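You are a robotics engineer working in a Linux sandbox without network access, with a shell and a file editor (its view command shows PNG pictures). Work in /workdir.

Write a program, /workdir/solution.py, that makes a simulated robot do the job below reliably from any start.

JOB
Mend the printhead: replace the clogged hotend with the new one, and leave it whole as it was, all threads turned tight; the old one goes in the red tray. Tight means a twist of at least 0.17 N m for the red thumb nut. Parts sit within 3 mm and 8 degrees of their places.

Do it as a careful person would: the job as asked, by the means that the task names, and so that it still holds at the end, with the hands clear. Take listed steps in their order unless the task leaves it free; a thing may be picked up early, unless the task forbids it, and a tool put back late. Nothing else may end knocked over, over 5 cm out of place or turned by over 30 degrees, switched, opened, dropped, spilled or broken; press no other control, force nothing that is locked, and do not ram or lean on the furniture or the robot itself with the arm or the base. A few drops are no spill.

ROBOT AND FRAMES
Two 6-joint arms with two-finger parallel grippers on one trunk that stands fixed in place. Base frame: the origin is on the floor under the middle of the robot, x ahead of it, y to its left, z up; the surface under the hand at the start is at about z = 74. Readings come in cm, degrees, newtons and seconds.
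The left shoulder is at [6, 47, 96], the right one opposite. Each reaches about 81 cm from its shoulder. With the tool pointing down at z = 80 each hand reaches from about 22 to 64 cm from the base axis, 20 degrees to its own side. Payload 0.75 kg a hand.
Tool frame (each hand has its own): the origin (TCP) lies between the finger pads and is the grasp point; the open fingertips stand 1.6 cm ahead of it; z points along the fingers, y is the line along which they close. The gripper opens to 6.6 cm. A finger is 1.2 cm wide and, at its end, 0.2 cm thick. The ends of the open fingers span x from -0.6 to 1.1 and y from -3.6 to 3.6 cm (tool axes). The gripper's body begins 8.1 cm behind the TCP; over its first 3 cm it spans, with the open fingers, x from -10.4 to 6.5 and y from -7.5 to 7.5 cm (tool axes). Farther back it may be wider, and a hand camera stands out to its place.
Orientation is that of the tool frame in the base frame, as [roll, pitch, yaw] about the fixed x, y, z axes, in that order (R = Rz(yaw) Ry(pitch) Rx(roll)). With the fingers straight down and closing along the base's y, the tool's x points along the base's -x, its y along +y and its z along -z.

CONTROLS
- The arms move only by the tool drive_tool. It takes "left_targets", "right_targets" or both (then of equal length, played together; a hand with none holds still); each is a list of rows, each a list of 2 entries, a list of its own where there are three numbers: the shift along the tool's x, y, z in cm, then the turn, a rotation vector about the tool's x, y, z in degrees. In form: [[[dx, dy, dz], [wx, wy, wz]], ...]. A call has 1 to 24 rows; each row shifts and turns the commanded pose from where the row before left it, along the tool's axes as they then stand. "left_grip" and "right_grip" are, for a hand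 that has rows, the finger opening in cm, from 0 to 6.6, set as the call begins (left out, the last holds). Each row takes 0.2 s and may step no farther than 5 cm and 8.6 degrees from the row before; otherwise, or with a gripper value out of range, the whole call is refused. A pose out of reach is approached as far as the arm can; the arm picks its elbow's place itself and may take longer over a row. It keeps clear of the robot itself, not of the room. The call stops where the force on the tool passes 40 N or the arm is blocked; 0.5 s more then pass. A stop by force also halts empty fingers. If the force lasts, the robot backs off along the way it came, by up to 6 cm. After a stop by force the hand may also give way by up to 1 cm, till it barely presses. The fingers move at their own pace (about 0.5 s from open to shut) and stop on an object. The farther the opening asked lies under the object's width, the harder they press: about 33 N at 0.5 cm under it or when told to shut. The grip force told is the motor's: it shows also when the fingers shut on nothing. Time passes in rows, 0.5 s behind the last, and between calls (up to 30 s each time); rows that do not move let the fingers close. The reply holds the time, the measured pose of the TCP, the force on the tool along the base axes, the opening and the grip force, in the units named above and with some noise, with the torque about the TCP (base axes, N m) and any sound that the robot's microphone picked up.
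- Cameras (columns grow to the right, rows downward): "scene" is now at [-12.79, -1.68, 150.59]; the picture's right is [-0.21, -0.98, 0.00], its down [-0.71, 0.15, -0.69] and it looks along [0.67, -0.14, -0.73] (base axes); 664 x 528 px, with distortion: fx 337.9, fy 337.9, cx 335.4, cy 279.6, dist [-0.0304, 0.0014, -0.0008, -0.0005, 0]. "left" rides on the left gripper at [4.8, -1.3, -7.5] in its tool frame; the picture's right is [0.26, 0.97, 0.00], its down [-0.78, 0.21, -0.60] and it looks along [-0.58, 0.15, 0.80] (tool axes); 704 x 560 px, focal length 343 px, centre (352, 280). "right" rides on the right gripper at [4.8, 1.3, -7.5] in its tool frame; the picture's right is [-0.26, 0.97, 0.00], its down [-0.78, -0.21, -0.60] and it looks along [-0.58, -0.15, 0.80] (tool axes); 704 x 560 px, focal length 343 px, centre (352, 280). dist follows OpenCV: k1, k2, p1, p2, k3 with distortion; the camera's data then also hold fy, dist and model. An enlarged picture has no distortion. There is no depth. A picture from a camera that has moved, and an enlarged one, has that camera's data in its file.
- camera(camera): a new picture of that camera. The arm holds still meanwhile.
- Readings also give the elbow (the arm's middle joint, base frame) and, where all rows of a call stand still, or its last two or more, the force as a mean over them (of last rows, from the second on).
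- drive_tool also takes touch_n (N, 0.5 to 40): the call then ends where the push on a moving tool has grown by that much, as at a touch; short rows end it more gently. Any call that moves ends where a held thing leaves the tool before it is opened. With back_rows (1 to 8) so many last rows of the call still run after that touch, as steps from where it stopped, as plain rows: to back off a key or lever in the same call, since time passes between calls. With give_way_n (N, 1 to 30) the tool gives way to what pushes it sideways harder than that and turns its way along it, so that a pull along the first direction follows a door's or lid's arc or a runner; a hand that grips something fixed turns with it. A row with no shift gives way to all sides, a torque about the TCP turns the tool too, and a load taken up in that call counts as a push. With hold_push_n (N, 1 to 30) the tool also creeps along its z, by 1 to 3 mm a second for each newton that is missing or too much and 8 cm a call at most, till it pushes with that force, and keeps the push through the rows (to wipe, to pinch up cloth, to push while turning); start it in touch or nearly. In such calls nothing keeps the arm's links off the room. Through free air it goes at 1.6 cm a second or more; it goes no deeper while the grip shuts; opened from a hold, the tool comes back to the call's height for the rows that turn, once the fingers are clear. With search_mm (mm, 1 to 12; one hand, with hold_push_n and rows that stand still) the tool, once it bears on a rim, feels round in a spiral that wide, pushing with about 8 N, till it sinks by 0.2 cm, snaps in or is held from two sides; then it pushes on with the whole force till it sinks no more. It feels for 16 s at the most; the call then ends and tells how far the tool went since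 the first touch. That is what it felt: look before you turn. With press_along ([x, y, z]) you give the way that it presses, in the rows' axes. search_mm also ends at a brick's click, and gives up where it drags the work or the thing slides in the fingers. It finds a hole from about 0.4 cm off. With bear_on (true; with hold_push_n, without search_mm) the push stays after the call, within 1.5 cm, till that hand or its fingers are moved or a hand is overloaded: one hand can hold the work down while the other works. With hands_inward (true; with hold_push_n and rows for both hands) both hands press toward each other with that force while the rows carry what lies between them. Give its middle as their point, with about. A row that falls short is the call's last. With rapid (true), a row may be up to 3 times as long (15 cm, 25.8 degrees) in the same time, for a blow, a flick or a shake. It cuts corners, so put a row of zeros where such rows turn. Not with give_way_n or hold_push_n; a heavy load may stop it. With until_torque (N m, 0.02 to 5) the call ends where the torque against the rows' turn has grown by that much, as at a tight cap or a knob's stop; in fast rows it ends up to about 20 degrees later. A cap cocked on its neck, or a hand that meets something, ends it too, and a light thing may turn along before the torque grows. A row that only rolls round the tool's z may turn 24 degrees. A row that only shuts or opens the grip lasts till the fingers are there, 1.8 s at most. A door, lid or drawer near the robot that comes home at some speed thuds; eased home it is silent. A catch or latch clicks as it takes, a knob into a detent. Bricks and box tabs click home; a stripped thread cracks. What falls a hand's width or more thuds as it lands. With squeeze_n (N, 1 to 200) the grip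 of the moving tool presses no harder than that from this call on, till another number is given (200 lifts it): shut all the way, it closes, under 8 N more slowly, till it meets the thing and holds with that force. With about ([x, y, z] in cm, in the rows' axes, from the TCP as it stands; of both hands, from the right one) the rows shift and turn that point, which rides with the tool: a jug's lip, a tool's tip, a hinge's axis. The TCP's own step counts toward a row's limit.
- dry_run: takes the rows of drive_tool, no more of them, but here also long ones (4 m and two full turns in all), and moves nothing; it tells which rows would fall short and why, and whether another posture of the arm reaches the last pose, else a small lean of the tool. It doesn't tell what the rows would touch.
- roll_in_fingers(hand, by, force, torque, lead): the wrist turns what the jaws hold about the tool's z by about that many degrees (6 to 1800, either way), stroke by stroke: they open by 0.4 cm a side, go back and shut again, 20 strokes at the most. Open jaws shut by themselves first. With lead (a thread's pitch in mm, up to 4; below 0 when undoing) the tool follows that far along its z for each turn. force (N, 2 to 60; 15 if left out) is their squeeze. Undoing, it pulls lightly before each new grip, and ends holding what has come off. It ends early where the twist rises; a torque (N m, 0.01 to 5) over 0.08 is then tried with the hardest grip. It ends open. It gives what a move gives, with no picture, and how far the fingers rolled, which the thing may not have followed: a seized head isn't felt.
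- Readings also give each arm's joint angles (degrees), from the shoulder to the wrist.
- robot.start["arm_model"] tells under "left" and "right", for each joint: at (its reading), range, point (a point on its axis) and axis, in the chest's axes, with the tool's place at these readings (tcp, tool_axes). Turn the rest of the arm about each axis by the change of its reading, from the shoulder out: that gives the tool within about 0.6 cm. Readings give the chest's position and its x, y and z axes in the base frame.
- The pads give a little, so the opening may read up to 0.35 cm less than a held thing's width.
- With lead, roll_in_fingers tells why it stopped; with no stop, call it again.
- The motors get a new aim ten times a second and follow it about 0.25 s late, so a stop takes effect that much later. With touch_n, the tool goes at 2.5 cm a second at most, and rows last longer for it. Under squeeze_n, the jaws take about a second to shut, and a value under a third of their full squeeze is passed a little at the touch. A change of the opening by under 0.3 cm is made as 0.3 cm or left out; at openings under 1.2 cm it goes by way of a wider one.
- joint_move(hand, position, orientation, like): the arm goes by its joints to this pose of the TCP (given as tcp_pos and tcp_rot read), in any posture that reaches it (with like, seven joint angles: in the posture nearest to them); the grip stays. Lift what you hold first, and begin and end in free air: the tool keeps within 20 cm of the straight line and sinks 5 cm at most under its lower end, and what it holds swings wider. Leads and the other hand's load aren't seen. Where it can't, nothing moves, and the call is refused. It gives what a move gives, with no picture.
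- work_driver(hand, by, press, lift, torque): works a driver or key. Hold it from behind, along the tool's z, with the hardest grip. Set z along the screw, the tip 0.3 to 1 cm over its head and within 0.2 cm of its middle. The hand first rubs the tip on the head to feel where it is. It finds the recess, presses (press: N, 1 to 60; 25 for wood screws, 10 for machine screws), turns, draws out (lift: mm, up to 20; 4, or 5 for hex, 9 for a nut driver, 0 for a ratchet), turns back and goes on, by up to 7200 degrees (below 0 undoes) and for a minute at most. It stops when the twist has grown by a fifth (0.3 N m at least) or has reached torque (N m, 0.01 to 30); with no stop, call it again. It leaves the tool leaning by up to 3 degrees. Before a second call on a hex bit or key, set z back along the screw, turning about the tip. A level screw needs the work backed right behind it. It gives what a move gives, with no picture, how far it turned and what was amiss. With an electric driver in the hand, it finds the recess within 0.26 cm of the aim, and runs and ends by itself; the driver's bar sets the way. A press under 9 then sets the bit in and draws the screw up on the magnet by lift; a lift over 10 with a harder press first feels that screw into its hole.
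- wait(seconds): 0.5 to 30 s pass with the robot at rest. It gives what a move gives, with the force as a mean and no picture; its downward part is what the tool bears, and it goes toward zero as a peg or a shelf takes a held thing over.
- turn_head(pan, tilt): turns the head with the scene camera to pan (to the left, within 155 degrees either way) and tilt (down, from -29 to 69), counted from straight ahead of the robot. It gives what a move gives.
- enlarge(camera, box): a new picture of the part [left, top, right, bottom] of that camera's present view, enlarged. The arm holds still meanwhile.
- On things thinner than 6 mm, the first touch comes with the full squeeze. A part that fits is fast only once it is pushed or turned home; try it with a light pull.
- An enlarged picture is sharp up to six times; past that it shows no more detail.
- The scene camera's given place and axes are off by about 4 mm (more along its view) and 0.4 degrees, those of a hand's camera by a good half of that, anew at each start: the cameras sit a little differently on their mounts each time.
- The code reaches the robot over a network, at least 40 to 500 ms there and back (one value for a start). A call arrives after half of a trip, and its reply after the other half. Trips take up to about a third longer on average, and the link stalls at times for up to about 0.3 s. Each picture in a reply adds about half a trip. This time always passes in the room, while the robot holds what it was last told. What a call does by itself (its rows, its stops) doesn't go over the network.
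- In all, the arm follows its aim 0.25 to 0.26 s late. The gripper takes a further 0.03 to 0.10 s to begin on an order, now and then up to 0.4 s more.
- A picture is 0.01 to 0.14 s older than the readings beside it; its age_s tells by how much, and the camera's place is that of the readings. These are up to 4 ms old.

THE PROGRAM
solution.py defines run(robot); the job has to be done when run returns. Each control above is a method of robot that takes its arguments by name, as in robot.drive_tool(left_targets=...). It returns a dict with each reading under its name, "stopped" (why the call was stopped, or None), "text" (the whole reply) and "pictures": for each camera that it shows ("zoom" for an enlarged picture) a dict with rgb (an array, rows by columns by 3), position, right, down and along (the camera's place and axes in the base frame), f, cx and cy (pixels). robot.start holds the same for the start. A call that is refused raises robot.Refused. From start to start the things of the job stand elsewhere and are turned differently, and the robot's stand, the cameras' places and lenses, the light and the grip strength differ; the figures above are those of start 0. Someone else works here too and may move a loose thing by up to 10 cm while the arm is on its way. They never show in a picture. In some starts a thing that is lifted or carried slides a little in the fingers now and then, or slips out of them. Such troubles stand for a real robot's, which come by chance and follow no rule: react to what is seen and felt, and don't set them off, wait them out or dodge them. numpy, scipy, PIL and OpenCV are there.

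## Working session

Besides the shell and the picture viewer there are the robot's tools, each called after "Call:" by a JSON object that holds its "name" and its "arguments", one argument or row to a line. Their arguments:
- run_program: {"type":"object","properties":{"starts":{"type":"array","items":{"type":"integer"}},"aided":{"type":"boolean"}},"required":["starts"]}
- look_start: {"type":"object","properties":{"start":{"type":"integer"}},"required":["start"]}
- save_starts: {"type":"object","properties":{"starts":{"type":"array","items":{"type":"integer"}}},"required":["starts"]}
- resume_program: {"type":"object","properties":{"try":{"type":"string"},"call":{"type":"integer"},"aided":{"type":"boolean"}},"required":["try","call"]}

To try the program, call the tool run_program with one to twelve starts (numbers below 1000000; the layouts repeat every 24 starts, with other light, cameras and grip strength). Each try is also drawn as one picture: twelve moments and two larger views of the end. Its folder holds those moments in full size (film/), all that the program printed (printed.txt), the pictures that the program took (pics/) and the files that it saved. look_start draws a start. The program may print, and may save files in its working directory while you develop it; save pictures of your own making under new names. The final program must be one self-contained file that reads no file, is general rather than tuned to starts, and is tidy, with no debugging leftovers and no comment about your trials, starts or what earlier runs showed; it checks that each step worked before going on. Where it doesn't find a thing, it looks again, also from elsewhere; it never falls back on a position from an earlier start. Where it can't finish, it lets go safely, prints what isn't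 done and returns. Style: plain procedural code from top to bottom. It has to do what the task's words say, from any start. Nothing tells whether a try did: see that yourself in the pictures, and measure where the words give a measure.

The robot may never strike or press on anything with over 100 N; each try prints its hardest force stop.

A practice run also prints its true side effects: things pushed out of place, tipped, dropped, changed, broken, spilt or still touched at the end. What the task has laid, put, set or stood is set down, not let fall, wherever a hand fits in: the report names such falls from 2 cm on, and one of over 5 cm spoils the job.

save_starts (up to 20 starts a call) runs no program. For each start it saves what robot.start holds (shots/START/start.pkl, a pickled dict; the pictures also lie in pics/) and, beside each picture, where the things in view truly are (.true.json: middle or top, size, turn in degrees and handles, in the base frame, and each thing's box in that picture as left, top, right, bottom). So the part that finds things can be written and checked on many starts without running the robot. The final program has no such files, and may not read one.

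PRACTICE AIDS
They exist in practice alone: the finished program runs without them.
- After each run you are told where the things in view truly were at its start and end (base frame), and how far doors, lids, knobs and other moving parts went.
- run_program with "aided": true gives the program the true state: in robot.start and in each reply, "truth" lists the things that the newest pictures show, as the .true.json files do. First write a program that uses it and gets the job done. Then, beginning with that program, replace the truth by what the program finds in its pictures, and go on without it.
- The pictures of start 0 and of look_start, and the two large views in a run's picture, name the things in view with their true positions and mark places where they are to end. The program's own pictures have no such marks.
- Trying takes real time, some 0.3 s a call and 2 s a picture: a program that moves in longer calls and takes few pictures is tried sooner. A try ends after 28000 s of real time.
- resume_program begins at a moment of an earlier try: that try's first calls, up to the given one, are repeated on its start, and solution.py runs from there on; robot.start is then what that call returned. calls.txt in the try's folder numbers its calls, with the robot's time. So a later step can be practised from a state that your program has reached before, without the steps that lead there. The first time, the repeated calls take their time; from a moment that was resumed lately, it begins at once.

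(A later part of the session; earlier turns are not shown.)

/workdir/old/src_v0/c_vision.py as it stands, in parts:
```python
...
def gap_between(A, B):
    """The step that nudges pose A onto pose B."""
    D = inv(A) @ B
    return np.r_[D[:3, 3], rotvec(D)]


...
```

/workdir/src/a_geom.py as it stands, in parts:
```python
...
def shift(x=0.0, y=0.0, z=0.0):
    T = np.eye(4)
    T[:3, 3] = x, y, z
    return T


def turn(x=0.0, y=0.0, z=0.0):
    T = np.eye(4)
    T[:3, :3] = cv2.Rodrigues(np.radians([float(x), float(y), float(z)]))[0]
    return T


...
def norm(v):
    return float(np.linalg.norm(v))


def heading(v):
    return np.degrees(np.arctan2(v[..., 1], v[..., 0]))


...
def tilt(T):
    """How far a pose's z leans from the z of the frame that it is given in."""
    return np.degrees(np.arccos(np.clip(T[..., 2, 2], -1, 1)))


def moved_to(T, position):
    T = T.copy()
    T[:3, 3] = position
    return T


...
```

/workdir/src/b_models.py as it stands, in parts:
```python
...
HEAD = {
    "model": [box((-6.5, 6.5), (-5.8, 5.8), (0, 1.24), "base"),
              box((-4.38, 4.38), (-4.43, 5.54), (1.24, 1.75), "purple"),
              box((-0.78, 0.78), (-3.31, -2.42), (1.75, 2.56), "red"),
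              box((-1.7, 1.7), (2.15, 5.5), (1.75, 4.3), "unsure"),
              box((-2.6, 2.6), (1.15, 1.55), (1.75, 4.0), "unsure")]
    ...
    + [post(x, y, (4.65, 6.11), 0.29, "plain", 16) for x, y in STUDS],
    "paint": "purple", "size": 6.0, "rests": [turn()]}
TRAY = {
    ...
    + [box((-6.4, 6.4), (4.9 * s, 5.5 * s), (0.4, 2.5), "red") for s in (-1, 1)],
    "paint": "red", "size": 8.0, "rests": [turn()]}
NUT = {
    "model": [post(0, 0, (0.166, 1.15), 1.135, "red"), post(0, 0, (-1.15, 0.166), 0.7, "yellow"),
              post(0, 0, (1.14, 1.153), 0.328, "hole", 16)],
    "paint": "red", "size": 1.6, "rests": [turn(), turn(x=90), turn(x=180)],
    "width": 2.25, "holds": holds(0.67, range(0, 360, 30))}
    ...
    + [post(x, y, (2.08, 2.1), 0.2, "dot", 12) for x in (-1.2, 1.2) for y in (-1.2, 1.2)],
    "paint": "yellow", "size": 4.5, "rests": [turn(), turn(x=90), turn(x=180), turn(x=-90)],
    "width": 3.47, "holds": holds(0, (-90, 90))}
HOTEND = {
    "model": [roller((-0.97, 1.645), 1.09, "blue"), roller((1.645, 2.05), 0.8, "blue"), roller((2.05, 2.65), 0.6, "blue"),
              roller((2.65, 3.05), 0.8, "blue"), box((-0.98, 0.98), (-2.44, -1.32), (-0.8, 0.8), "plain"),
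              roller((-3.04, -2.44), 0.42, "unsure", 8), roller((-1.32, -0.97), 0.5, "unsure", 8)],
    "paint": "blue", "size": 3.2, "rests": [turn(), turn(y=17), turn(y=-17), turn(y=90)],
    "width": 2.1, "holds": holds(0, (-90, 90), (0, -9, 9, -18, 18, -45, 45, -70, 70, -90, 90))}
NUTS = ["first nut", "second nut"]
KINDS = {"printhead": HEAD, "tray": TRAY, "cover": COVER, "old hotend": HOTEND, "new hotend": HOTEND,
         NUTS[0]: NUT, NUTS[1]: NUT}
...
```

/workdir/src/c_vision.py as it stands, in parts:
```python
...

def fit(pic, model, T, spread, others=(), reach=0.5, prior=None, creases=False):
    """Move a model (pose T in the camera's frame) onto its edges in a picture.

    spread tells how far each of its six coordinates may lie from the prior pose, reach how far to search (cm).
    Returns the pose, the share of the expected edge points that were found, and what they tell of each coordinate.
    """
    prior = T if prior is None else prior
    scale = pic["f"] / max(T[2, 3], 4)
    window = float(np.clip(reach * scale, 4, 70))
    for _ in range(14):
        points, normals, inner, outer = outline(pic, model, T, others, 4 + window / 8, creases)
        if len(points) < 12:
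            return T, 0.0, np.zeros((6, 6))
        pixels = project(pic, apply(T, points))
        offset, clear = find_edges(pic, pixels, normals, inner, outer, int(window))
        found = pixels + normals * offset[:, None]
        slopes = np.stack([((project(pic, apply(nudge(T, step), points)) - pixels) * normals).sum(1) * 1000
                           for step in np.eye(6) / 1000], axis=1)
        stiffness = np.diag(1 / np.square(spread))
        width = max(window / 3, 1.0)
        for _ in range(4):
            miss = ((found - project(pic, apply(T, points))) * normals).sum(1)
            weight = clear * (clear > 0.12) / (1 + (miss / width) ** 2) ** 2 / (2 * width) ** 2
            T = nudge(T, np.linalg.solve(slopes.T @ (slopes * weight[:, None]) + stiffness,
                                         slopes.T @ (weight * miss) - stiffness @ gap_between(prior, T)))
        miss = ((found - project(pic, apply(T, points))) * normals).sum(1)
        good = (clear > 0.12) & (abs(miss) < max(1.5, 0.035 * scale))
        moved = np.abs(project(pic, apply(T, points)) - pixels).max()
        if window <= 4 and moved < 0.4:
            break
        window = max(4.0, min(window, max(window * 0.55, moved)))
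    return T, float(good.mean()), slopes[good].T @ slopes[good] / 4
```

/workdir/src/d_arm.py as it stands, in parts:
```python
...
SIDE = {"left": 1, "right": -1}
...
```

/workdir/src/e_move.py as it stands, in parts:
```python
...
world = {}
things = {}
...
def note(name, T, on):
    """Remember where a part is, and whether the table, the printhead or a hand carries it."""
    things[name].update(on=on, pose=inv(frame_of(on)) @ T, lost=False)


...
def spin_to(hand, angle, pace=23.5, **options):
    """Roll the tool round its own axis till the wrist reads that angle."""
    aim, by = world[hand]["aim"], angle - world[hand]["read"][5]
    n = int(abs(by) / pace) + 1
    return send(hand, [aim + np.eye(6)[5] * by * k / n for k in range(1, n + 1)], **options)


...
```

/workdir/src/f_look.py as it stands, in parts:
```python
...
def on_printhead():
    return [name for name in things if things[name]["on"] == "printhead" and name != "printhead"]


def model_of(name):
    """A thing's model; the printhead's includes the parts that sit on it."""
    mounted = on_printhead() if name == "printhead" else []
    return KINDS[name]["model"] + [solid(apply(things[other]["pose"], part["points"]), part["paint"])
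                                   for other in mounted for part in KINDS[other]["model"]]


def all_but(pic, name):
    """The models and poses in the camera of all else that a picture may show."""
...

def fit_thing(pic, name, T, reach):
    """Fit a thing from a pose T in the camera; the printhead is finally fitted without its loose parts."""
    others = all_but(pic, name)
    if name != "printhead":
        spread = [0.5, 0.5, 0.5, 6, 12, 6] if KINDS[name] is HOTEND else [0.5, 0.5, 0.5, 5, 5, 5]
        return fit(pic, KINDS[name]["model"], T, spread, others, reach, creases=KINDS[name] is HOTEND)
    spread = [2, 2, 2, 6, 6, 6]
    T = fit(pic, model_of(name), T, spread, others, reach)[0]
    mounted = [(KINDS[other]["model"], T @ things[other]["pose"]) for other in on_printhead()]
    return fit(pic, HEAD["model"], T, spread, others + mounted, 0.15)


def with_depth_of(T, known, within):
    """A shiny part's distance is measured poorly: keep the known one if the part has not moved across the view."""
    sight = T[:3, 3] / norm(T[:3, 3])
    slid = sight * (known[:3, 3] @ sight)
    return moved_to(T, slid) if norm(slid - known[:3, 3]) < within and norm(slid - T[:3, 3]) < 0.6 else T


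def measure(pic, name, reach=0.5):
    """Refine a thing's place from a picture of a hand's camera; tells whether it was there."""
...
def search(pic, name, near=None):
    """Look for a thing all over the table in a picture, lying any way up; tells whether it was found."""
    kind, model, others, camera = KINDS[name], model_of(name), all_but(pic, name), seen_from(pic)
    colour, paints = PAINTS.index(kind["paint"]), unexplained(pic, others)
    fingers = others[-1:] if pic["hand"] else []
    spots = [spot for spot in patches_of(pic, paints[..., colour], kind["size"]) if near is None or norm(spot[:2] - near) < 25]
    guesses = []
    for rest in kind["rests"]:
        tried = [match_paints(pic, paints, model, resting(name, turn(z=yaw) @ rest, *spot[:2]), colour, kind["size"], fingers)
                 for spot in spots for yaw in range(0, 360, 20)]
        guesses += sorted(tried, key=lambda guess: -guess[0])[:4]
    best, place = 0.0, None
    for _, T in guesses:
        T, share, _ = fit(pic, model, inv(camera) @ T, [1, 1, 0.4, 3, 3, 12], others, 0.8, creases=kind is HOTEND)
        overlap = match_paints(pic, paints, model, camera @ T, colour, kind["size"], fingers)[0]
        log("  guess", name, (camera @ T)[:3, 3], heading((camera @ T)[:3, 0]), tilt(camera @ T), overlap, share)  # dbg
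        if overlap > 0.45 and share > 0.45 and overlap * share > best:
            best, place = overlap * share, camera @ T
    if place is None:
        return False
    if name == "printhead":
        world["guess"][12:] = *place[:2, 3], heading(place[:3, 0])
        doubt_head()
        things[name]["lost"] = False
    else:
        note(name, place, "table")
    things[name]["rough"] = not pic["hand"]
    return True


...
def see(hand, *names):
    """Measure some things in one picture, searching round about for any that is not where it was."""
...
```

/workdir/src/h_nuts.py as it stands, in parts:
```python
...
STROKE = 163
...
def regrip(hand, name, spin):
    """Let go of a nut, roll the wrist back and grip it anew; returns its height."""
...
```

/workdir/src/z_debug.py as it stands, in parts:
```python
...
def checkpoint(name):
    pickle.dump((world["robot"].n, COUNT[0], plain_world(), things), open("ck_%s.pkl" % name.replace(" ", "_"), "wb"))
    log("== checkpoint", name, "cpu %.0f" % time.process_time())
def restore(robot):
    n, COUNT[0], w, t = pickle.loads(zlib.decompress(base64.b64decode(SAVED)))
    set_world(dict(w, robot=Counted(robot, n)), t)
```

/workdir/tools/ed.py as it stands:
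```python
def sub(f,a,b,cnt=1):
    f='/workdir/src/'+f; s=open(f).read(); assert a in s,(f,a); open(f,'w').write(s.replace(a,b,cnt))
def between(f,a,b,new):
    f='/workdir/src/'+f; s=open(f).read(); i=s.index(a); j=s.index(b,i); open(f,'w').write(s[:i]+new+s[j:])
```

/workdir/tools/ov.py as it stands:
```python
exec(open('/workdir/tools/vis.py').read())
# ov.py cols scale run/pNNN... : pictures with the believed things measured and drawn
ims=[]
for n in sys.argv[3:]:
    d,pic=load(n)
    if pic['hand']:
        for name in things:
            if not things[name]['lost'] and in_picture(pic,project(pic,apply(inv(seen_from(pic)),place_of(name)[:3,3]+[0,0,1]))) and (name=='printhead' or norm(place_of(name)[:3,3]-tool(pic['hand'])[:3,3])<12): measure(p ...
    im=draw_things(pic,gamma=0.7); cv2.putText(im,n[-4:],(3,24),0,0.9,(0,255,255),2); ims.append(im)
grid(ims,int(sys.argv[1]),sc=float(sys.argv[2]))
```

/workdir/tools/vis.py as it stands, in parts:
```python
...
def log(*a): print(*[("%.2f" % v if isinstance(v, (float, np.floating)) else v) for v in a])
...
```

```bash
cd /workdir && cut -c1-190 runs/017_start1/log.txt | grep -v "guess\|  off \|measure printhead" | sed 's/  */ /g' | grep -v '^ [0-9]* [0-9.]* \[p' | tail -76; ls runs/017_start1 | grep pkl | tr '\n' ' '
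```

```text
 308 497.0 == checkpoint hotend_in cpu 0
 308 497.0 hold cover left 40 0.48 lean 0.00 0.00 [37.89 3.55 78.4 ]
 309 497.9 l 1 pos [37.77 3.65 84.5 ] spin -91 F [1.4, -2.3, -3.9] Tz -0.03 gap 3.14 
 310 503.2 l 23 pos [47.13 14.64 83.74] spin 54 F [-8.5, 6.9, 0.1] Tz 0.00 gap 3.14 
 311 503.2 measure cover table 0.98 innov [-0.26 0.46 -0.11 0.05 0.17 -0.09] [47.35 15.4 76.44]
 312 505.1 l 3 {'left_grip': 4.470000000000001} pos [47.41 15.16 80.87] spin 53 F [1.8, -1.4, 2.0] Tz 0.02 gap 4.45 
 313 505.1 measure cover table 0.98 innov [ 0.01 -0.01 -0.01 0.02 0.18 -0. ] [47.34 15.39 76.44]
 314 506.6 l 1 pos [47.33 15.36 79.81] spin 54 F [2.2, -0.6, 1.7] Tz 0.00 gap 4.45 
 315 508.3 l 5 pos [47.14 15.55 77.29] spin 53 F [-7.2, 5.0, 1.2] Tz -0.02 gap 4.45 
 316 509.2 l 1 pos [47.3 15.48 77.35] spin 54 F [0.7, 0.1, -3.7] Tz -0.06 gap 4.45 
 317 510.1 l 1 pos [47.45 15.4 77.58] spin 54 F [2.2, -1.8, -4.5] Tz -0.01 gap 4.45 
 318 511.5 l 1 {'squeeze_n': 22, 'left_grip': 0.0} pos [47.46 15.38 77.64] spin 54 F [0.5, -0.6, -0.9] Tz -0.05 gap 3.46 
 319 512.8 l 3 pos [47.45 15.39 78.58] spin 54 F [-0.2, 0.3, -4.7] Tz -0.03 gap 3.46 
 320 514.7 l 6 pos [47.43 15.42 80.81] spin 54 F [0.5, -0.2, -4.2] Tz -0.04 gap 3.46 
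 321 514.7 measure cover left 0.94 innov [ 0.04 -0.05 -0.03 -0.01 -0.05 0.19] [47.36 15.37 79.58]
 322 516.6 l 4 pos [47.53 15.4 85.36] spin 54 F [0.0, -0.9, -4.9] Tz -0.01 gap 3.46 
 323 518.7 l 7 pos [37.84 3.82 85.38] spin 89 F [-7.2, 9.0, -0.7] Tz -0.02 gap 3.46 
 324 518.7 measure cover left 0.90 innov [ 0. -0.01 0.02 -0.11 0.06 -0.11] ('home', [-0.21, 0.02, 5.79, 0.2, -0.13, -0.13])
 324 518.7 == checkpoint over cover cpu 1
 325 520.9 l 5 pos [38.18 3.49 81.81] spin 89 F [-0.4, -0.6, 1.9] Tz -0.02 gap 3.46 
 326 521.8 l 1 pos [38.1 3.67 81.42] spin 89 F [8.5, -10.8, -3.2] Tz 0.00 gap 3.46 
 327 523.0 l 1 pos [37.99 3.8 81.54] spin 89 F [7.5, -8.8, -3.4] Tz -0.01 gap 3.46 
 328 524.0 l 1 pos [37.97 3.8 81.54] spin 89 F [-6.0, 8.4, -0.6] Tz -0.01 gap 3.46 
 329 524.9 l 1 pos [38.03 3.74 81.68] spin 89 F [-6.6, 8.9, -0.5] Tz -0.03 gap 3.46 
 330 524.9 measure cover left 0.91 innov [ 0. -0. 0. -0.02 0.04 0.02] ('home', [-0.05, 0.13, 2.09, -0.02, 0.01, -0.03])
 331 526.4 l 1 pos [38.01 3.67 81.71] spin 89 F [-7.3, 10.4, -0.2] Tz -0.04 gap 3.46 
 332 526.4 measure cover left 0.92 innov [ 0. 0. -0. 0.02 -0.04 0. ] ('home', [-0.01, 0.07, 2.07, 0.01, -0.07, -0.09])
 333 528.7 l 6 pos [38.08 3.55 81.05] spin 89 F [-1.4, 1.3, 7.4] Tz 0.06 gap 3.46 
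 334 531.1 l 8 pos [38.04 3.55 79.6 ] spin 89 F [-0.6, 1.4, 6.1] Tz 0.04 gap 3.46 
 335 531.1 measure cover left 0.90 innov [-0.01 0.02 0.01 3.24 0.47 0.19] ('home', [0.1, 0.05, 0.01, 3.21, 0.26, 0.37])
 336 532.5 l 1 pos [38.06 3.58 79.61] spin 89 F [-2.4, 5.0, 0.1] Tz 0.01 gap 3.46 
 337 533.6 l 1 {'left_grip': 4.470000000000001} pos [38.06 3.58 79.61] spin 89 F [-3.0, 4.8, -1.4] Tz -0.02 gap 4.45 
 338 535.3 l 5 pos [38.02 3.67 82.73] spin 89 F [-0.4, 0.9, -5.1] Tz 0.03 gap 4.45 
 339 535.3 measure cover printhead 0.95 innov [-0. 0.02 -0.03 -2.14 -0.52 -0.73] ('home', [0.07, 0.06, -0.02, 1.07, -0.14, -0.3])
 339 535.3 == checkpoint cover_on cpu 2
 339 535.3 hold first nut left 283 0.01 lean 0.00 0.00 [37.89 7.48 80.55]
 340 536.8 l 1 pos [38.06 3.59 84.11] spin 89 F [0.5, -0.1, -3.5] Tz -0.01 gap 4.45 
 341 540.7 l 16 pos [31.4 16.91 84.68] spin -14 F [4.8, -5.7, -2.4] Tz -0.04 gap 4.45 
 342 541.6 l 1 pos [31.09 17.18 82.99] spin -14 F [1.5, -1.7, 3.2] Tz -0.09 gap 4.45 
 343 541.6 measure first nut table 0.63 innov [ 0.38 0.23 0.1 0.86 -0.56 0.47] [31.38 17.33 75.25]
 344 543.1 l 1 {'left_grip': 3.25} pos [31.22 17.32 79.98] spin -12 F [1.0, -0.7, 2.3] Tz 0.03 gap 3.26 
 345 543.1 measure first nut table 0.63 innov [-0.06 -0.01 -0.03 0.96 0.65 0.65] [31.32 17.32 75.22]
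 346 544.6 l 1 pos [31.2 17.42 79.08] spin -11 F [-3.4, 4.8, 1.4] Tz 0.05 gap 3.26 
 347 546.1 l 4 pos [31.42 16.99 77.22] spin -11 F [-1.9, 1.7, 2.6] Tz -0.02 gap 3.26 
 348 547.0 l 1 pos [31.38 17.11 77.06] spin -11 F [1.3, -1.6, 1.3] Tz -0.01 gap 3.26 
 349 547.9 l 1 pos [31.34 17.18 77. ] spin -11 F [-0.6, -0.1, 1.3] Tz 0.02 gap 3.26 
 350 549.3 l 1 {'squeeze_n': 22, 'left_grip': 0.0} pos [31.26 17.29 77.02] spin -12 F [-0.2, 0.7, 1.4] Tz 0.00 gap 2.24 
 351 550.7 l 3 pos [31.24 17.43 77.97] spin -12 F [0.3, 0.1, -4.7] Tz -0.05 gap 2.24 
 352 552.6 l 6 pos [31.29 17.37 80.24] spin -12 F [-0.3, 1.2, -5.4] Tz -0.09 gap 2.24 
 353 552.6 measure first nut left 0.51 innov [-0.05 0.04 -0.1 1. 0.46 0.34] [31.32 17.43 78.36]
 354 555.4 l 8 pos [31.36 17.2 80.42] spin 163 F [1.9, -2.8, -3.8] Tz 0.02 gap 2.24 
 355 557.1 l 4 pos [31.35 17.23 85.01] spin 163 F [0.4, -0.4, -4.9] Tz -0.02 gap 2.24 
 356 559.1 l 6 pos [37.61 7.52 85.34] spin 163 F [-6.2, 8.2, -0.1] Tz -0.03 gap 2.24 
 357 559.1 measure first nut left 0.65 innov [-0.01 -0. -0.04 0.57 0.78 0.14] ('home', [-0.22, -0.21, 2.83, 1.58, -1.07, -132.76])
 357 559.1 in hand [ 0.01 0.01 -0.12] 1.73
 358 560.9 l 3 pos [37.93 7.36 83.77] spin 163 F [-1.8, 2.2, 1.9] Tz -0.02 gap 2.21 
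 359 561.8 l 1 pos [37.98 7.34 83.74] spin 163 F [2.9, -4.0, -2.8] Tz -0.04 gap 2.21 
 360 562.7 l 1 pos [37.94 7.4 83.59] spin 163 F [7.6, -9.3, -1.9] Tz 0.01 gap 2.21 
 361 563.6 l 1 pos [37.97 7.51 83.65] spin 163 F [6.4, -8.7, -2.7] Tz 0.00 gap 2.21 
 362 563.6 measure first nut left 0.70 innov [-0.05 0.04 0.06 0.34 1.05 -0.05] ('home', [0.02, 0.07, 1.23, 3.25, -1.18, -132.63])
 363 565.1 l 1 pos [37.91 7.66 83.68] spin 163 F [4.3, -6.1, -2.7] Tz -0.02 gap 2.21 
 364 566.0 l 1 pos [37.83 7.72 83.55] spin 163 F [7.6, -8.0, -1.6] Tz 0.03 gap 2.21 
 365 566.9 l 1 pos [37.78 7.74 83.55] spin 163 F [-2.8, 4.4, 0.5] Tz 0.02 gap 2.21 
 366 567.8 l 1 pos [37.8 7.63 83.62] spin 163 F [-5.6, 7.5, -0.1] Tz -0.04 gap 2.21 
 367 567.8 measure first nut left 0.69 innov [ 0. -0. -0.01 0.42 0.34 -0.06] ('home', [-0.14, 0.01, 1.2, 3.8, -1.15, -133.09])
 367 567.8 == checkpoint over first nut cpu 4
 368 570.1 l 5 pos [37.91 7.46 83.06] spin 163 F [-1.3, 2.2, 7.4] Tz -0.01 gap 2.21 
 369 570.1 measure first nut left 0.72 innov [-0. 0.01 -0.02 1.46 0.33 0.48] ('home', [0.07, -0.01, 0.61, 5.29, -2.94, -132.67])
 370 574.1 l 14 pos [37.94 7.49 82.96] spin -163 F [-0.4, -0.2, 6.1] Tz -0.01 gap 2.21 
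 371 574.1 measure first nut left 0.75 innov [0. 0. 0. 0.64 0.15 0.18] ('home', [0.06, 0.05, 0.55, 5.96, -1.8, -97.93])
 371 574.1 == checkpoint started first nut cpu 4
ck_cover_on.pkl ck_hotend_in.pkl ck_over_cover.pkl ck_over_first_nut.pkl ck_started_first_nut.pkl p081.pkl p082.pkl p083.pkl p084.pkl p085.pkl p086.pkl p087.pkl p088.pkl p089.pkl p090.pkl p091.pkl p092.pkl p093.pkl p094.pkl p095.pkl p096.pkl 
```

```bash
cd /workdir && python3 tools/ov.py 3 0.75 017*/p088 017*/p089 017*/p090 017*/p091 017*/p093 017*/p096 > /dev/null
```

```text
(no output)
```

View /workdir/view/a.png

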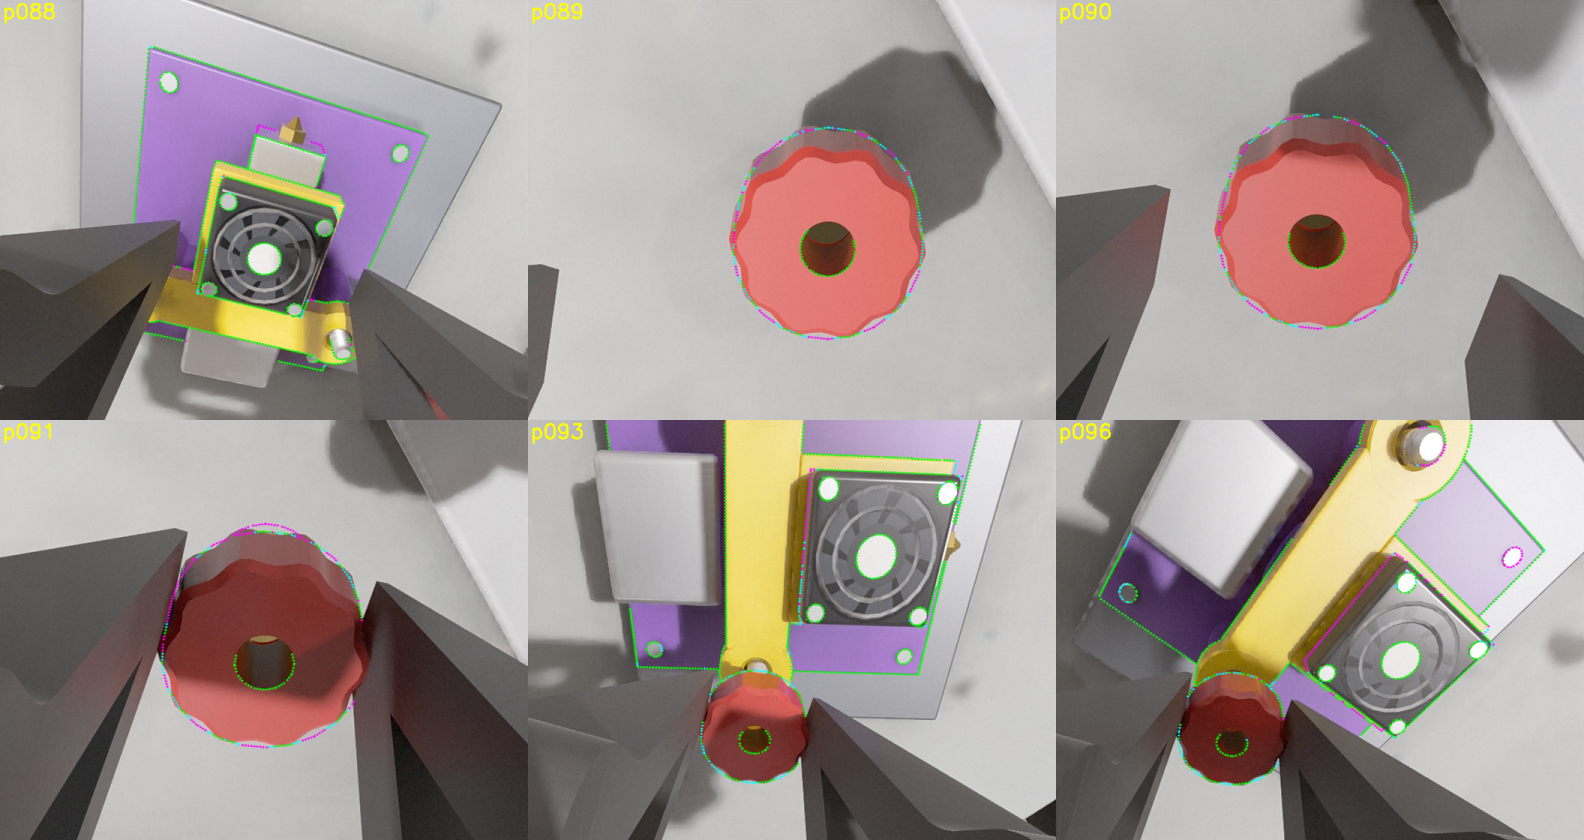

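```bash
cd /workdir && python3 - <<'EOF'
exec(open('/workdir/tools/ed.py').read())
f='c_vision.py'
sub(f,'def fit(pic, model, T, spread, others=(), reach=0.5, prior=None, creases=False):','def fit(pic, model, T, spread, others=(), reach=0.5, creases=False, within=0.035):')
sub(f,'''    spread tells how far each of its six coordinates may lie from the prior pose, reach how far to search (cm).
''','''    spread tells how far each of its six coordinates may change, reach how far to search and within how exact it is.
''')
sub(f,'''    prior = T if prior is None else prior
    scale = pic["f"] / max(T[2, 3], 4)
    window = float(np.clip(reach * scale, 4, 70))
''','''    prior, scale = T, pic["f"] / max(T[2, 3], 4)
    least = max(4.0, 2 * (within - 0.02) * scale)
    window = float(np.clip(reach * scale, least, 70))
''')
sub(f,'max(1.5, 0.035 * scale)','max(1.5, within * scale)')
sub(f,'''        if window <= 4 and moved < 0.4:''','''        if window <= least and moved < 0.4:''')
sub(f,'window = max(4.0, min(','window = max(least, min(')
between('f_look.py','def fit_thing(','def with_depth_of(','''def fit_thing(pic, name, T, reach):
    """Fit a thing from a pose T in the camera.

    The printhead is finally fitted without its loose parts.  A nut's lobes are not modelled and its tilt
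    shows poorly, so it keeps its tilt unless that has clearly changed.
    """
    kind, others = KINDS[name], all_but(pic, name)
    if kind is HEAD:
        T = fit(pic, model_of(name), T, [2, 2, 2, 6, 6, 6], others, reach)[0]
        mounted = [(KINDS[other]["model"], T @ things[other]["pose"]) for other in on_printhead()]
        return fit(pic, HEAD["model"], T, [2, 2, 2, 6, 6, 6], others + mounted, 0.15)
    if kind is NUT:
        free = fit(pic, NUT["model"], T, [0.5, 0.5, 0.5, 5, 5, 1], others, reach, within=NUT["within"])
        if norm(gap_between(T, free[0])[3:]) > 6:
            return free
        return fit(pic, NUT["model"], moved_to(T, free[0][:3, 3]), [0.5] * 3 + [0.05] * 3, others, 0.1, within=NUT["within"])
    return fit(pic, kind["model"], T, [0.5, 0.5, 0.5, 6, 12, 6], others, reach, kind is HOTEND, kind["within"])


''')
sub('f_look.py','others, 0.8, creases=kind is HOTEND)','others, 0.8, kind is HOTEND, kind["within"])')
f='b_models.py'
sub(f,'"size": 6.0,','"size": 6.0, "within": 0.035,')
sub(f,'"size": 8.0,','"size": 8.0, "within": 0.1,')
sub(f,'"size": 1.6,','"size": 1.6, "within": 0.085,')
sub(f,'"size": 4.5,','"size": 4.5, "within": 0.035,')
sub(f,'"size": 3.2,','"size": 3.2, "within": 0.04,')
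sub('e_move.py','''    things[name].update(on=on, pose=inv''','''    if name in NUTS and on not in SIDE and tilt(T) < 10:
        T = shift(*T[:3, 3]) @ turn(z=heading(T[:3, 0]))
    things[name].update(on=on, pose=inv''')
EOF
python3 tools/ov.py 3 0.75 017*/p089 017*/p090 017*/p091 017*/p092 017*/p093 017*/p094 017*/p095 017*/p096 | grep "first nut"
cat > exp/e14.py <<'EOF'

def tr(n): return [(t['centre'], t['yaw']) for t in world['robot'].last.get('truth', []) if t['name'] == n and 'centre' in t]
def run(robot):
    restore(robot); hand, name = 'left', NUTS[0]
    try:
        first = STROKE * SIDE[hand]
        for i in range(8):
            h = regrip(hand, name, first)
            log("height", h, tr('red thumb nut'))
            checkpoint("stroke%d" % i)
            if h > 0.15:
                spin_to(hand, -first, until_torque=0.2)
                continue
            for a in np.arange(first - 12, -first, -12):
                spin_to(hand, a)
                r = world['robot'].last
                log("   turn", a, r['left_torque'], tr('red thumb nut'), tr('printhead'))
                if abs(r['left_torque'][2]) > 0.33: checkpoint("tight"); see(hand, "printhead", name); return
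    except Exception:
        log(traceback.format_exc()); print(traceback.format_exc())
EOF
tools/build.sh exp/e14.py 017 started_first_nut
```

```text
   measure first nut table 0.94 innov [ 0.37  0.21  0.07  0.   -0.    0.  ] [31.37 17.31 75.22]
   measure first nut table 0.98 innov [-0.06 -0.02 -0.03  0.    0.    0.  ] [31.32 17.31 75.22]
   measure first nut left 0.85 innov [-0.04  0.03 -0.13  0.    0.    0.  ] [31.33 17.42 78.34]
   measure first nut left 0.95 innov [ 0.01 -0.02 -0.06  0.    0.   -0.  ] ('home', [-0.24, -0.21, 2.81, 0.39, -0.81, -132.91])
   measure first nut left 0.98 innov [-0.01  0.01 -0.01  0.    0.   -0.  ] ('home', [-0.02, 0.06, 1.16, 1.87, -1.32, -132.61])
   measure first nut left 0.95 innov [ 0.02 -0.02 -0.05  0.   -0.   -0.  ] ('home', [-0.16, 0.01, 1.16, 3.2, -0.84, -133.05])
   measure first nut left 0.99 innov [ 0.01 -0.01 -0.05  0.    0.   -0.  ] ('home', [0.05, -0.0, 0.57, 4.19, -1.39, -133.17])
   measure first nut left 1.00 innov [ 0.01 -0.01 -0.02  0.    0.    0.  ] ('home', [0.05, 0.05, 0.52, 5.37, -1.38, -98.11])
runs/017_start1/ck_started_first_nut.pkl call 371
```

Call:
{"name": "resume_program", "arguments": {
  "try": "017_start1",
  "call": 371,
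  "aided": true
}}

```text
start 1: the program ran to its end; ended at 674 s after 80 calls; force stops 0; side effects: head nut0 is still touched; picture: runs/018_start1/film.png
truly, at the start (base frame, cm): printhead middle [38.2, 3.9, 77.1], turned -51.0 degrees; new hotend middle [36.0, 35.4, 75.7], turned 39.0 degrees; fan cover middle [38.1, 3.9, 78.1], turned -51.0 degrees; red thumb nut middle [37.4, 7.2, 80.6], turned -51.0 degrees; red thumb nut middle [41.3, 2.4, 80.6], turned -51.0 degrees; clogged hotend middle [37.5, 3.4, 77.4], turned -51.0 degrees; red tray top [44.9, -19.3, 74.4], turned -56.0 degrees; spares board middle [36.3, 33.9, 75.1], turned -101.0 degrees; red tray middle [44.9, -19.3, 75.2], turned -56.0 degrees
truly, at the end (base frame, cm): printhead middle [38.3, 4.0, 77.1], turned -51.0 degrees; new hotend middle [37.5, 3.4, 77.4], turned -52.0 degrees; fan cover middle [38.2, 3.9, 78.1], turned -51.0 degrees; red thumb nut middle [37.4, 7.3, 80.6], turned -86.0 degrees; red thumb nut middle [37.1, 16.1, 75.1], turned -55.0 degrees; clogged hotend middle [44.4, -20.1, 75.5], turned -42.0 degrees; red tray top [44.9, -19.3, 74.4], turned -56.0 degrees; spares board middle [36.3, 33.9, 75.1], turned -101.0 degrees; red tray middle [44.9, -19.3, 75.2], turned -56.0 degrees; printhead leaflet middle [73.4, 4.4, 87.3], turned -76.0 degrees; orange t-shirt middle [61.1, -52.2, 77.6], its own corners (two of the hem, then the upper outer ends) [[61.5, -60.1, 74.5], [60.7, -52.9, 74.5], [70.9, -47.3, 74.5], [53.4, -57.7, 74.5]], the middle of its top edge [63.3, -43.8, 74.9], 21% lying open; laundry bin middle [62.0, -52.5, 78.2], turned 0.0 degrees
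```

```bash
cd /workdir && grep "height\|turn\|l 14\|measure first\|squeeze" runs/018_start1/log.txt | sed 's/  */ /g' | cut -c1-170
```

```text
 373 579.1 l 14 pos [37.96 7.47 82.67] spin 162 F [1.8, -3.0, 1.6] Tz 0.02 gap 2.91 
 374 579.1 measure first nut printhead 1.00 innov [ 0.09 -0.08 -0.11 0. -0. -0. ] ('home', [-0.03, -0.03, 0.43, -0.0, -0.0, -97.9])
 375 580.7 l 1 {'squeeze_n': 22, 'left_grip': 0.0} pos [37.92 7.43 82.62] spin 163 F [-1.7, 2.5, 0.8] Tz 0.01 gap 2.24 
 375 580.7 height 0.43 [([37.4, 7.3, 81.1], -41.0), ([37.1, 16.1, 75.1], -55.0)]
 376 584.2 l 14 {'until_torque': 0.2} pos [37.98 7.45 82.53] spin -162 F [1.6, -2.9, 0.7] Tz -0.02 gap 2.24 
 378 589.1 l 14 pos [37.94 7.47 82.49] spin 162 F [1.7, -2.5, 0.7] Tz 0.00 gap 2.94 
 379 589.1 measure first nut printhead 0.97 innov [-0.01 -0.03 -0.02 0. -0. 0. ] ('home', [-0.04, -0.02, 0.32, -0.0, -0.0, -62.69])
 380 590.9 l 1 {'squeeze_n': 22, 'left_grip': 0.0} pos [37.92 7.48 82.49] spin 162 F [1.1, -0.7, 2.4] Tz -0.03 gap 2.27 
 380 590.9 height 0.32 [([37.4, 7.3, 81.0], -6.0), ([37.1, 16.1, 75.1], -55.0)]
 381 594.4 l 14 {'until_torque': 0.2} pos [37.91 7.51 82.42] spin -162 F [-0.4, -1.1, -0.1] Tz 0.02 gap 2.27 
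 383 599.2 l 14 pos [37.9 7.53 82.42] spin 163 F [-1.3, 1.3, 0.8] Tz -0.04 gap 2.98 
 384 599.2 measure first nut printhead 0.95 innov [ 0.04 0.01 -0. -0. -0. 0. ] ('home', [-0.04, -0.03, 0.25, -0.0, -0.0, -27.54])
 385 600.9 l 1 {'squeeze_n': 22, 'left_grip': 0.0} pos [37.91 7.51 82.41] spin 163 F [1.2, -1.8, 1.6] Tz -0.01 gap 2.27 
 385 600.9 height 0.25 [([37.4, 7.3, 80.9], 30.0), ([37.1, 16.1, 75.1], -55.0)]
 386 604.4 l 14 {'until_torque': 0.2} pos [37.89 7.51 82.34] spin -162 F [-1.0, -0.6, 0.6] Tz -0.01 gap 2.27 
 388 609.0 l 14 pos [37.89 7.51 82.34] spin 162 F [2.4, -2.5, 0.3] Tz -0.03 gap 2.94 
 389 609.0 measure first nut printhead 0.94 innov [ 0.04 0.01 0.02 -0. -0. 0. ] ('home', [-0.01, -0.02, 0.2, -0.0, -0.0, 7.21])
 390 610.8 l 1 {'squeeze_n': 22, 'left_grip': 0.0} pos [37.89 7.48 82.35] spin 163 F [0.8, -0.6, 0.1] Tz -0.03 gap 2.24 
 390 610.8 height 0.20 [([37.4, 7.3, 80.8], 64.0), ([37.1, 16.1, 75.1], -55.0)]
 391 614.3 l 14 {'until_torque': 0.2} pos [37.88 7.5 82.28] spin -162 F [0.4, 0.3, -0.3] Tz 0.02 gap 2.24 
 393 618.9 l 14 pos [37.85 7.56 82.27] spin 162 F [-0.8, 0.8, 0.7] Tz -0.02 gap 2.94 
 394 618.9 measure first nut printhead 0.95 innov [ 0.02 -0.04 -0.04 -0. -0. 0. ] ('home', [-0.01, -0.02, 0.09, -0.0, -0.0, 42.06])
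 399 624.5 l 1 {'squeeze_n': 22, 'left_grip': 0.0} pos [37.87 7.52 82.4 ] spin 163 F [-3.6, 3.4, 2.0] Tz -0.02 gap 2.21 
 399 624.5 height 0.09 [([37.4, 7.3, 80.7], 100.0), ([37.1, 16.1, 75.1], -55.0)]
 400 625.4 turn 151 [0.02, -0.27, 0.02] [([37.4, 7.3, 80.7], 89.0), ([37.1, 16.1, 75.1], -55.0)] [([38.3, 4.0, 77.1], -51.0)]
 401 626.3 turn 139 [0.0, -0.31, -0.01] [([37.4, 7.3, 80.7], 77.0), ([37.1, 16.1, 75.1], -55.0)] [([38.3, 4.0, 77.1], -51.0)]
 402 627.2 turn 127 [0.12, -0.15, 0.02] [([37.4, 7.3, 80.7], 65.0), ([37.1, 16.1, 75.1], -55.0)] [([38.3, 4.0, 77.1], -51.0)]
 403 628.1 turn 115 [0.07, -0.07, 0.01] [([37.4, 7.3, 80.7], 52.0), ([37.1, 16.1, 75.1], -55.0)] [([38.3, 4.0, 77.1], -51.0)]
 404 629.0 turn 103 [0.13, -0.11, -0.01] [([37.4, 7.3, 80.7], 40.0), ([37.1, 16.1, 75.1], -55.0)] [([38.3, 4.0, 77.1], -51.0)]
 405 630.0 turn 91 [0.14, -0.05, 0.03] [([37.4, 7.3, 80.7], 28.0), ([37.1, 16.1, 75.1], -55.0)] [([38.3, 4.0, 77.1], -51.0)]
 406 630.9 turn 79 [0.08, -0.11, 0.0] [([37.4, 7.3, 80.7], 17.0), ([37.1, 16.1, 75.1], -55.0)] [([38.3, 4.0, 77.1], -51.0)]
 407 631.8 turn 67 [0.05, -0.12, 0.07] [([37.4, 7.3, 80.7], 4.0), ([37.1, 16.1, 75.1], -55.0)] [([38.3, 4.0, 77.1], -51.0)]
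 408 632.7 turn 55 [0.09, -0.14, 0.04] [([37.4, 7.3, 80.7], -7.0), ([37.1, 16.1, 75.1], -55.0)] [([38.3, 4.0, 77.1], -51.0)]
 409 633.6 turn 43 [0.03, -0.18, 0.03] [([37.4, 7.3, 80.7], -19.0), ([37.1, 16.1, 75.1], -55.0)] [([38.3, 4.0, 77.1], -51.0)]
 410 634.5 turn 31 [0.17, -0.11, -0.02] [([37.4, 7.3, 80.7], -32.0), ([37.1, 16.1, 75.1], -55.0)] [([38.3, 4.0, 77.1], -51.0)]
 411 635.4 turn 19 [0.2, -0.14, 0.02] [([37.4, 7.3, 80.7], -43.0), ([37.1, 16.1, 75.1], -55.0)] [([38.3, 4.0, 77.1], -51.0)]
 412 636.3 turn 7 [0.19, -0.16, 0.01] [([37.4, 7.3, 80.7], -55.0), ([37.1, 16.1, 75.1], -55.0)] [([38.3, 4.0, 77.1], -51.0)]
 413 637.2 turn -5 [0.12, -0.08, 0.04] [([37.4, 7.3, 80.7], -67.0), ([37.1, 16.1, 75.1], -55.0)] [([38.3, 4.0, 77.1], -51.0)]
 414 638.2 turn -17 [0.02, -0.25, 0.01] [([37.4, 7.3, 80.7], -79.0), ([37.1, 16.1, 75.1], -55.0)] [([38.3, 4.0, 77.1], -51.0)]
 415 639.1 turn -29 [-0.05, -0.32, 0.06] [([37.4, 7.3, 80.7], -91.0), ([37.1, 16.1, 75.1], -55.0)] [([38.3, 4.0, 77.1], -51.0)]
 416 640.0 turn -41 [-0.03, -0.3, 0.01] [([37.4, 7.3, 80.7], -103.0), ([37.1, 16.1, 75.1], -55.0)] [([38.3, 4.0, 77.1], -51.0)]
 417 641.0 turn -53 [0.19, 0.3, 0.04] [([37.4, 7.3, 80.7], -115.0), ([37.1, 16.1, 75.1], -55.0)] [([38.3, 4.0, 77.1], -51.0)]
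 418 641.9 turn -65 [-0.11, -0.26, 0.03] [([37.4, 7.3, 80.7], -127.0), ([37.1, 16.1, 75.1], -55.0)] [([38.3, 4.0, 77.1], -51.0)]
 419 642.8 turn -77 [-0.04, -0.27, 0.03] [([37.4, 7.3, 80.7], -139.0), ([37.1, 16.1, 75.1], -55.0)] [([38.3, 4.0, 77.1], -51.0)]
 420 643.7 turn -89 [-0.02, -0.18, 0.02] [([37.4, 7.3, 80.7], -152.0), ([37.1, 16.1, 75.1], -55.0)] [([38.3, 4.0, 77.1], -51.0)]
 421 644.6 turn -101 [-0.14, -0.23, 0.02] [([37.4, 7.3, 80.7], -163.0), ([37.1, 16.1, 75.1], -55.0)] [([38.3, 4.0, 77.1], -51.0)]
 422 645.5 turn -113 [-0.05, -0.22, 0.0] [([37.4, 7.3, 80.7], -175.0), ([37.1, 16.1, 75.1], -55.0)] [([38.3, 4.0, 77.1], -51.0)]
 423 646.4 turn -125 [-0.02, -0.18, 0.01] [([37.4, 7.3, 80.7], 173.0), ([37.1, 16.1, 75.1], -55.0)] [([38.3, 4.0, 77.1], -51.0)]
 424 647.3 turn -137 [0.09, -0.19, 0.03] [([37.4, 7.3, 80.7], 161.0), ([37.1, 16.1, 75.1], -55.0)] [([38.3, 4.0, 77.1], -51.0)]
 425 648.2 turn -149 [0.04, -0.23, 0.02] [([37.4, 7.3, 80.7], 149.0), ([37.1, 16.1, 75.1], -55.0)] [([38.3, 4.0, 77.1], -51.0)]
 426 649.1 turn -161 [0.06, -0.23, 0.02] [([37.4, 7.3, 80.7], 137.0), ([37.1, 16.1, 75.1], -55.0)] [([38.3, 4.0, 77.1], -51.0)]
 428 653.8 l 14 pos [37.84 7.62 82.25] spin 163 F [-0.7, 1.2, 1.1] Tz 0.05 gap 2.91 
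 429 653.8 measure first nut printhead 0.93 innov [-0.05 -0. -0.03 -0. 0. -0. ] ('home', [-0.05, -0.02, -0.03, -0.0, -0.0, 78.16])
 431 656.3 l 1 {'squeeze_n': 22, 'left_grip': 0.0} pos [37.95 7.4 82.23] spin 163 F [-0.6, 1.8, 0.5] Tz 0.00 gap 2.21 
 431 656.3 height -0.03 [([37.4, 7.3, 80.7], 137.0), ([37.1, 16.1, 75.1], -55.0)]
 432 657.2 turn 151 [-0.13, -0.13, 0.0] [([37.4, 7.3, 80.6], 125.0), ([37.1, 16.1, 75.1], -55.0)] [([38.3, 4.0, 77.1], -51.0)]
 433 658.1 turn 139 [-0.05, -0.09, 0.03] [([37.4, 7.3, 80.6], 112.0), ([37.1, 16.1, 75.1], -55.0)] [([38.3, 4.0, 77.1], -51.0)]
 434 659.0 turn 127 [-0.05, -0.11, -0.04] [([37.4, 7.3, 80.6], 100.0), ([37.1, 16.1, 75.1], -55.0)] [([38.3, 4.0, 77.1], -51.0)]
 435 659.9 turn 115 [-0.11, -0.25, 0.03] [([37.4, 7.3, 80.6], 88.0), ([37.1, 16.1, 75.1], -55.0)] [([38.3, 4.0, 77.1], -51.0)]
 436 660.8 turn 103 [-0.24, -0.31, -0.02] [([37.4, 7.3, 80.6], 76.0), ([37.1, 16.1, 75.1], -55.0)] [([38.3, 4.0, 77.1], -51.0)]
 437 661.7 turn 91 [-0.17, -0.29, 0.05] [([37.4, 7.3, 80.6], 64.0), ([37.1, 16.1, 75.1], -55.0)] [([38.3, 4.0, 77.1], -51.0)]
 438 662.6 turn 79 [-0.24, -0.27, 0.02] [([37.4, 7.3, 80.6], 52.0), ([37.1, 16.1, 75.1], -55.0)] [([38.3, 4.0, 77.1], -51.0)]
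 439 663.5 turn 67 [-0.13, -0.19, 0.01] [([37.4, 7.3, 80.6], 40.0), ([37.1, 16.1, 75.1], -55.0)] [([38.3, 4.0, 77.1], -51.0)]
 440 664.9 turn 55 [-0.27, 0.04, 0.1] [([37.4, 7.3, 80.6], 28.0), ([37.1, 16.1, 75.1], -55.0)] [([38.3, 4.0, 77.1], -51.0)]
 441 665.8 turn 43 [0.14, -0.02, 0.07] [([37.4, 7.3, 80.6], 16.0), ([37.1, 16.1, 75.1], -55.0)] [([38.3, 4.0, 77.1], -51.0)]
 442 666.7 turn 31 [0.28, 0.19, 0.06] [([37.4, 7.3, 80.6], 4.0), ([37.1, 16.1, 75.1], -55.0)] [([38.3, 4.0, 77.1], -51.0)]
 443 667.6 turn 19 [0.21, 0.09, 0.06] [([37.4, 7.3, 80.6], -8.0), ([37.1, 16.1, 75.1], -55.0)] [([38.3, 4.0, 77.1], -51.0)]
 444 668.5 turn 7 [0.07, 0.09, 0.05] [([37.4, 7.3, 80.6], -20.0), ([37.1, 16.1, 75.1], -55.0)] [([38.3, 4.0, 77.1], -51.0)]
 445 669.4 turn -5 [0.0, -0.31, 0.04] [([37.4, 7.3, 80.6], -32.0), ([37.1, 16.1, 75.1], -55.0)] [([38.3, 4.0, 77.1], -51.0)]
 446 670.3 turn -17 [0.05, -0.26, -0.01] [([37.4, 7.3, 80.6], -44.0), ([37.1, 16.1, 75.1], -55.0)] [([38.3, 4.0, 77.1], -51.0)]
 447 671.2 turn -29 [0.16, -0.19, 0.01] [([37.4, 7.3, 80.6], -56.0), ([37.1, 16.1, 75.1], -55.0)] [([38.3, 4.0, 77.1], -51.0)]
 448 672.1 turn -41 [0.24, 0.32, 0.13] [([37.4, 7.3, 80.6], -68.0), ([37.1, 16.1, 75.1], -55.0)] [([38.3, 4.0, 77.1], -51.0)]
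 449 673.0 turn -53 [0.25, 0.26, 0.26] [([37.4, 7.3, 80.6], -79.0), ([37.1, 16.1, 75.1], -55.0)] [([38.3, 4.0, 77.1], -51.0)]
 450 674.0 turn -65 [0.19, 0.19, 0.38] [([37.4, 7.3, 80.6], -86.0), ([37.1, 16.1, 75.1], -55.0)] [([38.3, 4.0, 77.1], -51.0)]
 451 674.0 measure first nut left 0.97 innov [ 0.01 -0.06 0.11 -0. 0. -0. ] ('home', [-0.03, 0.06, 0.03, -0.71, -0.36, -149.52])
```

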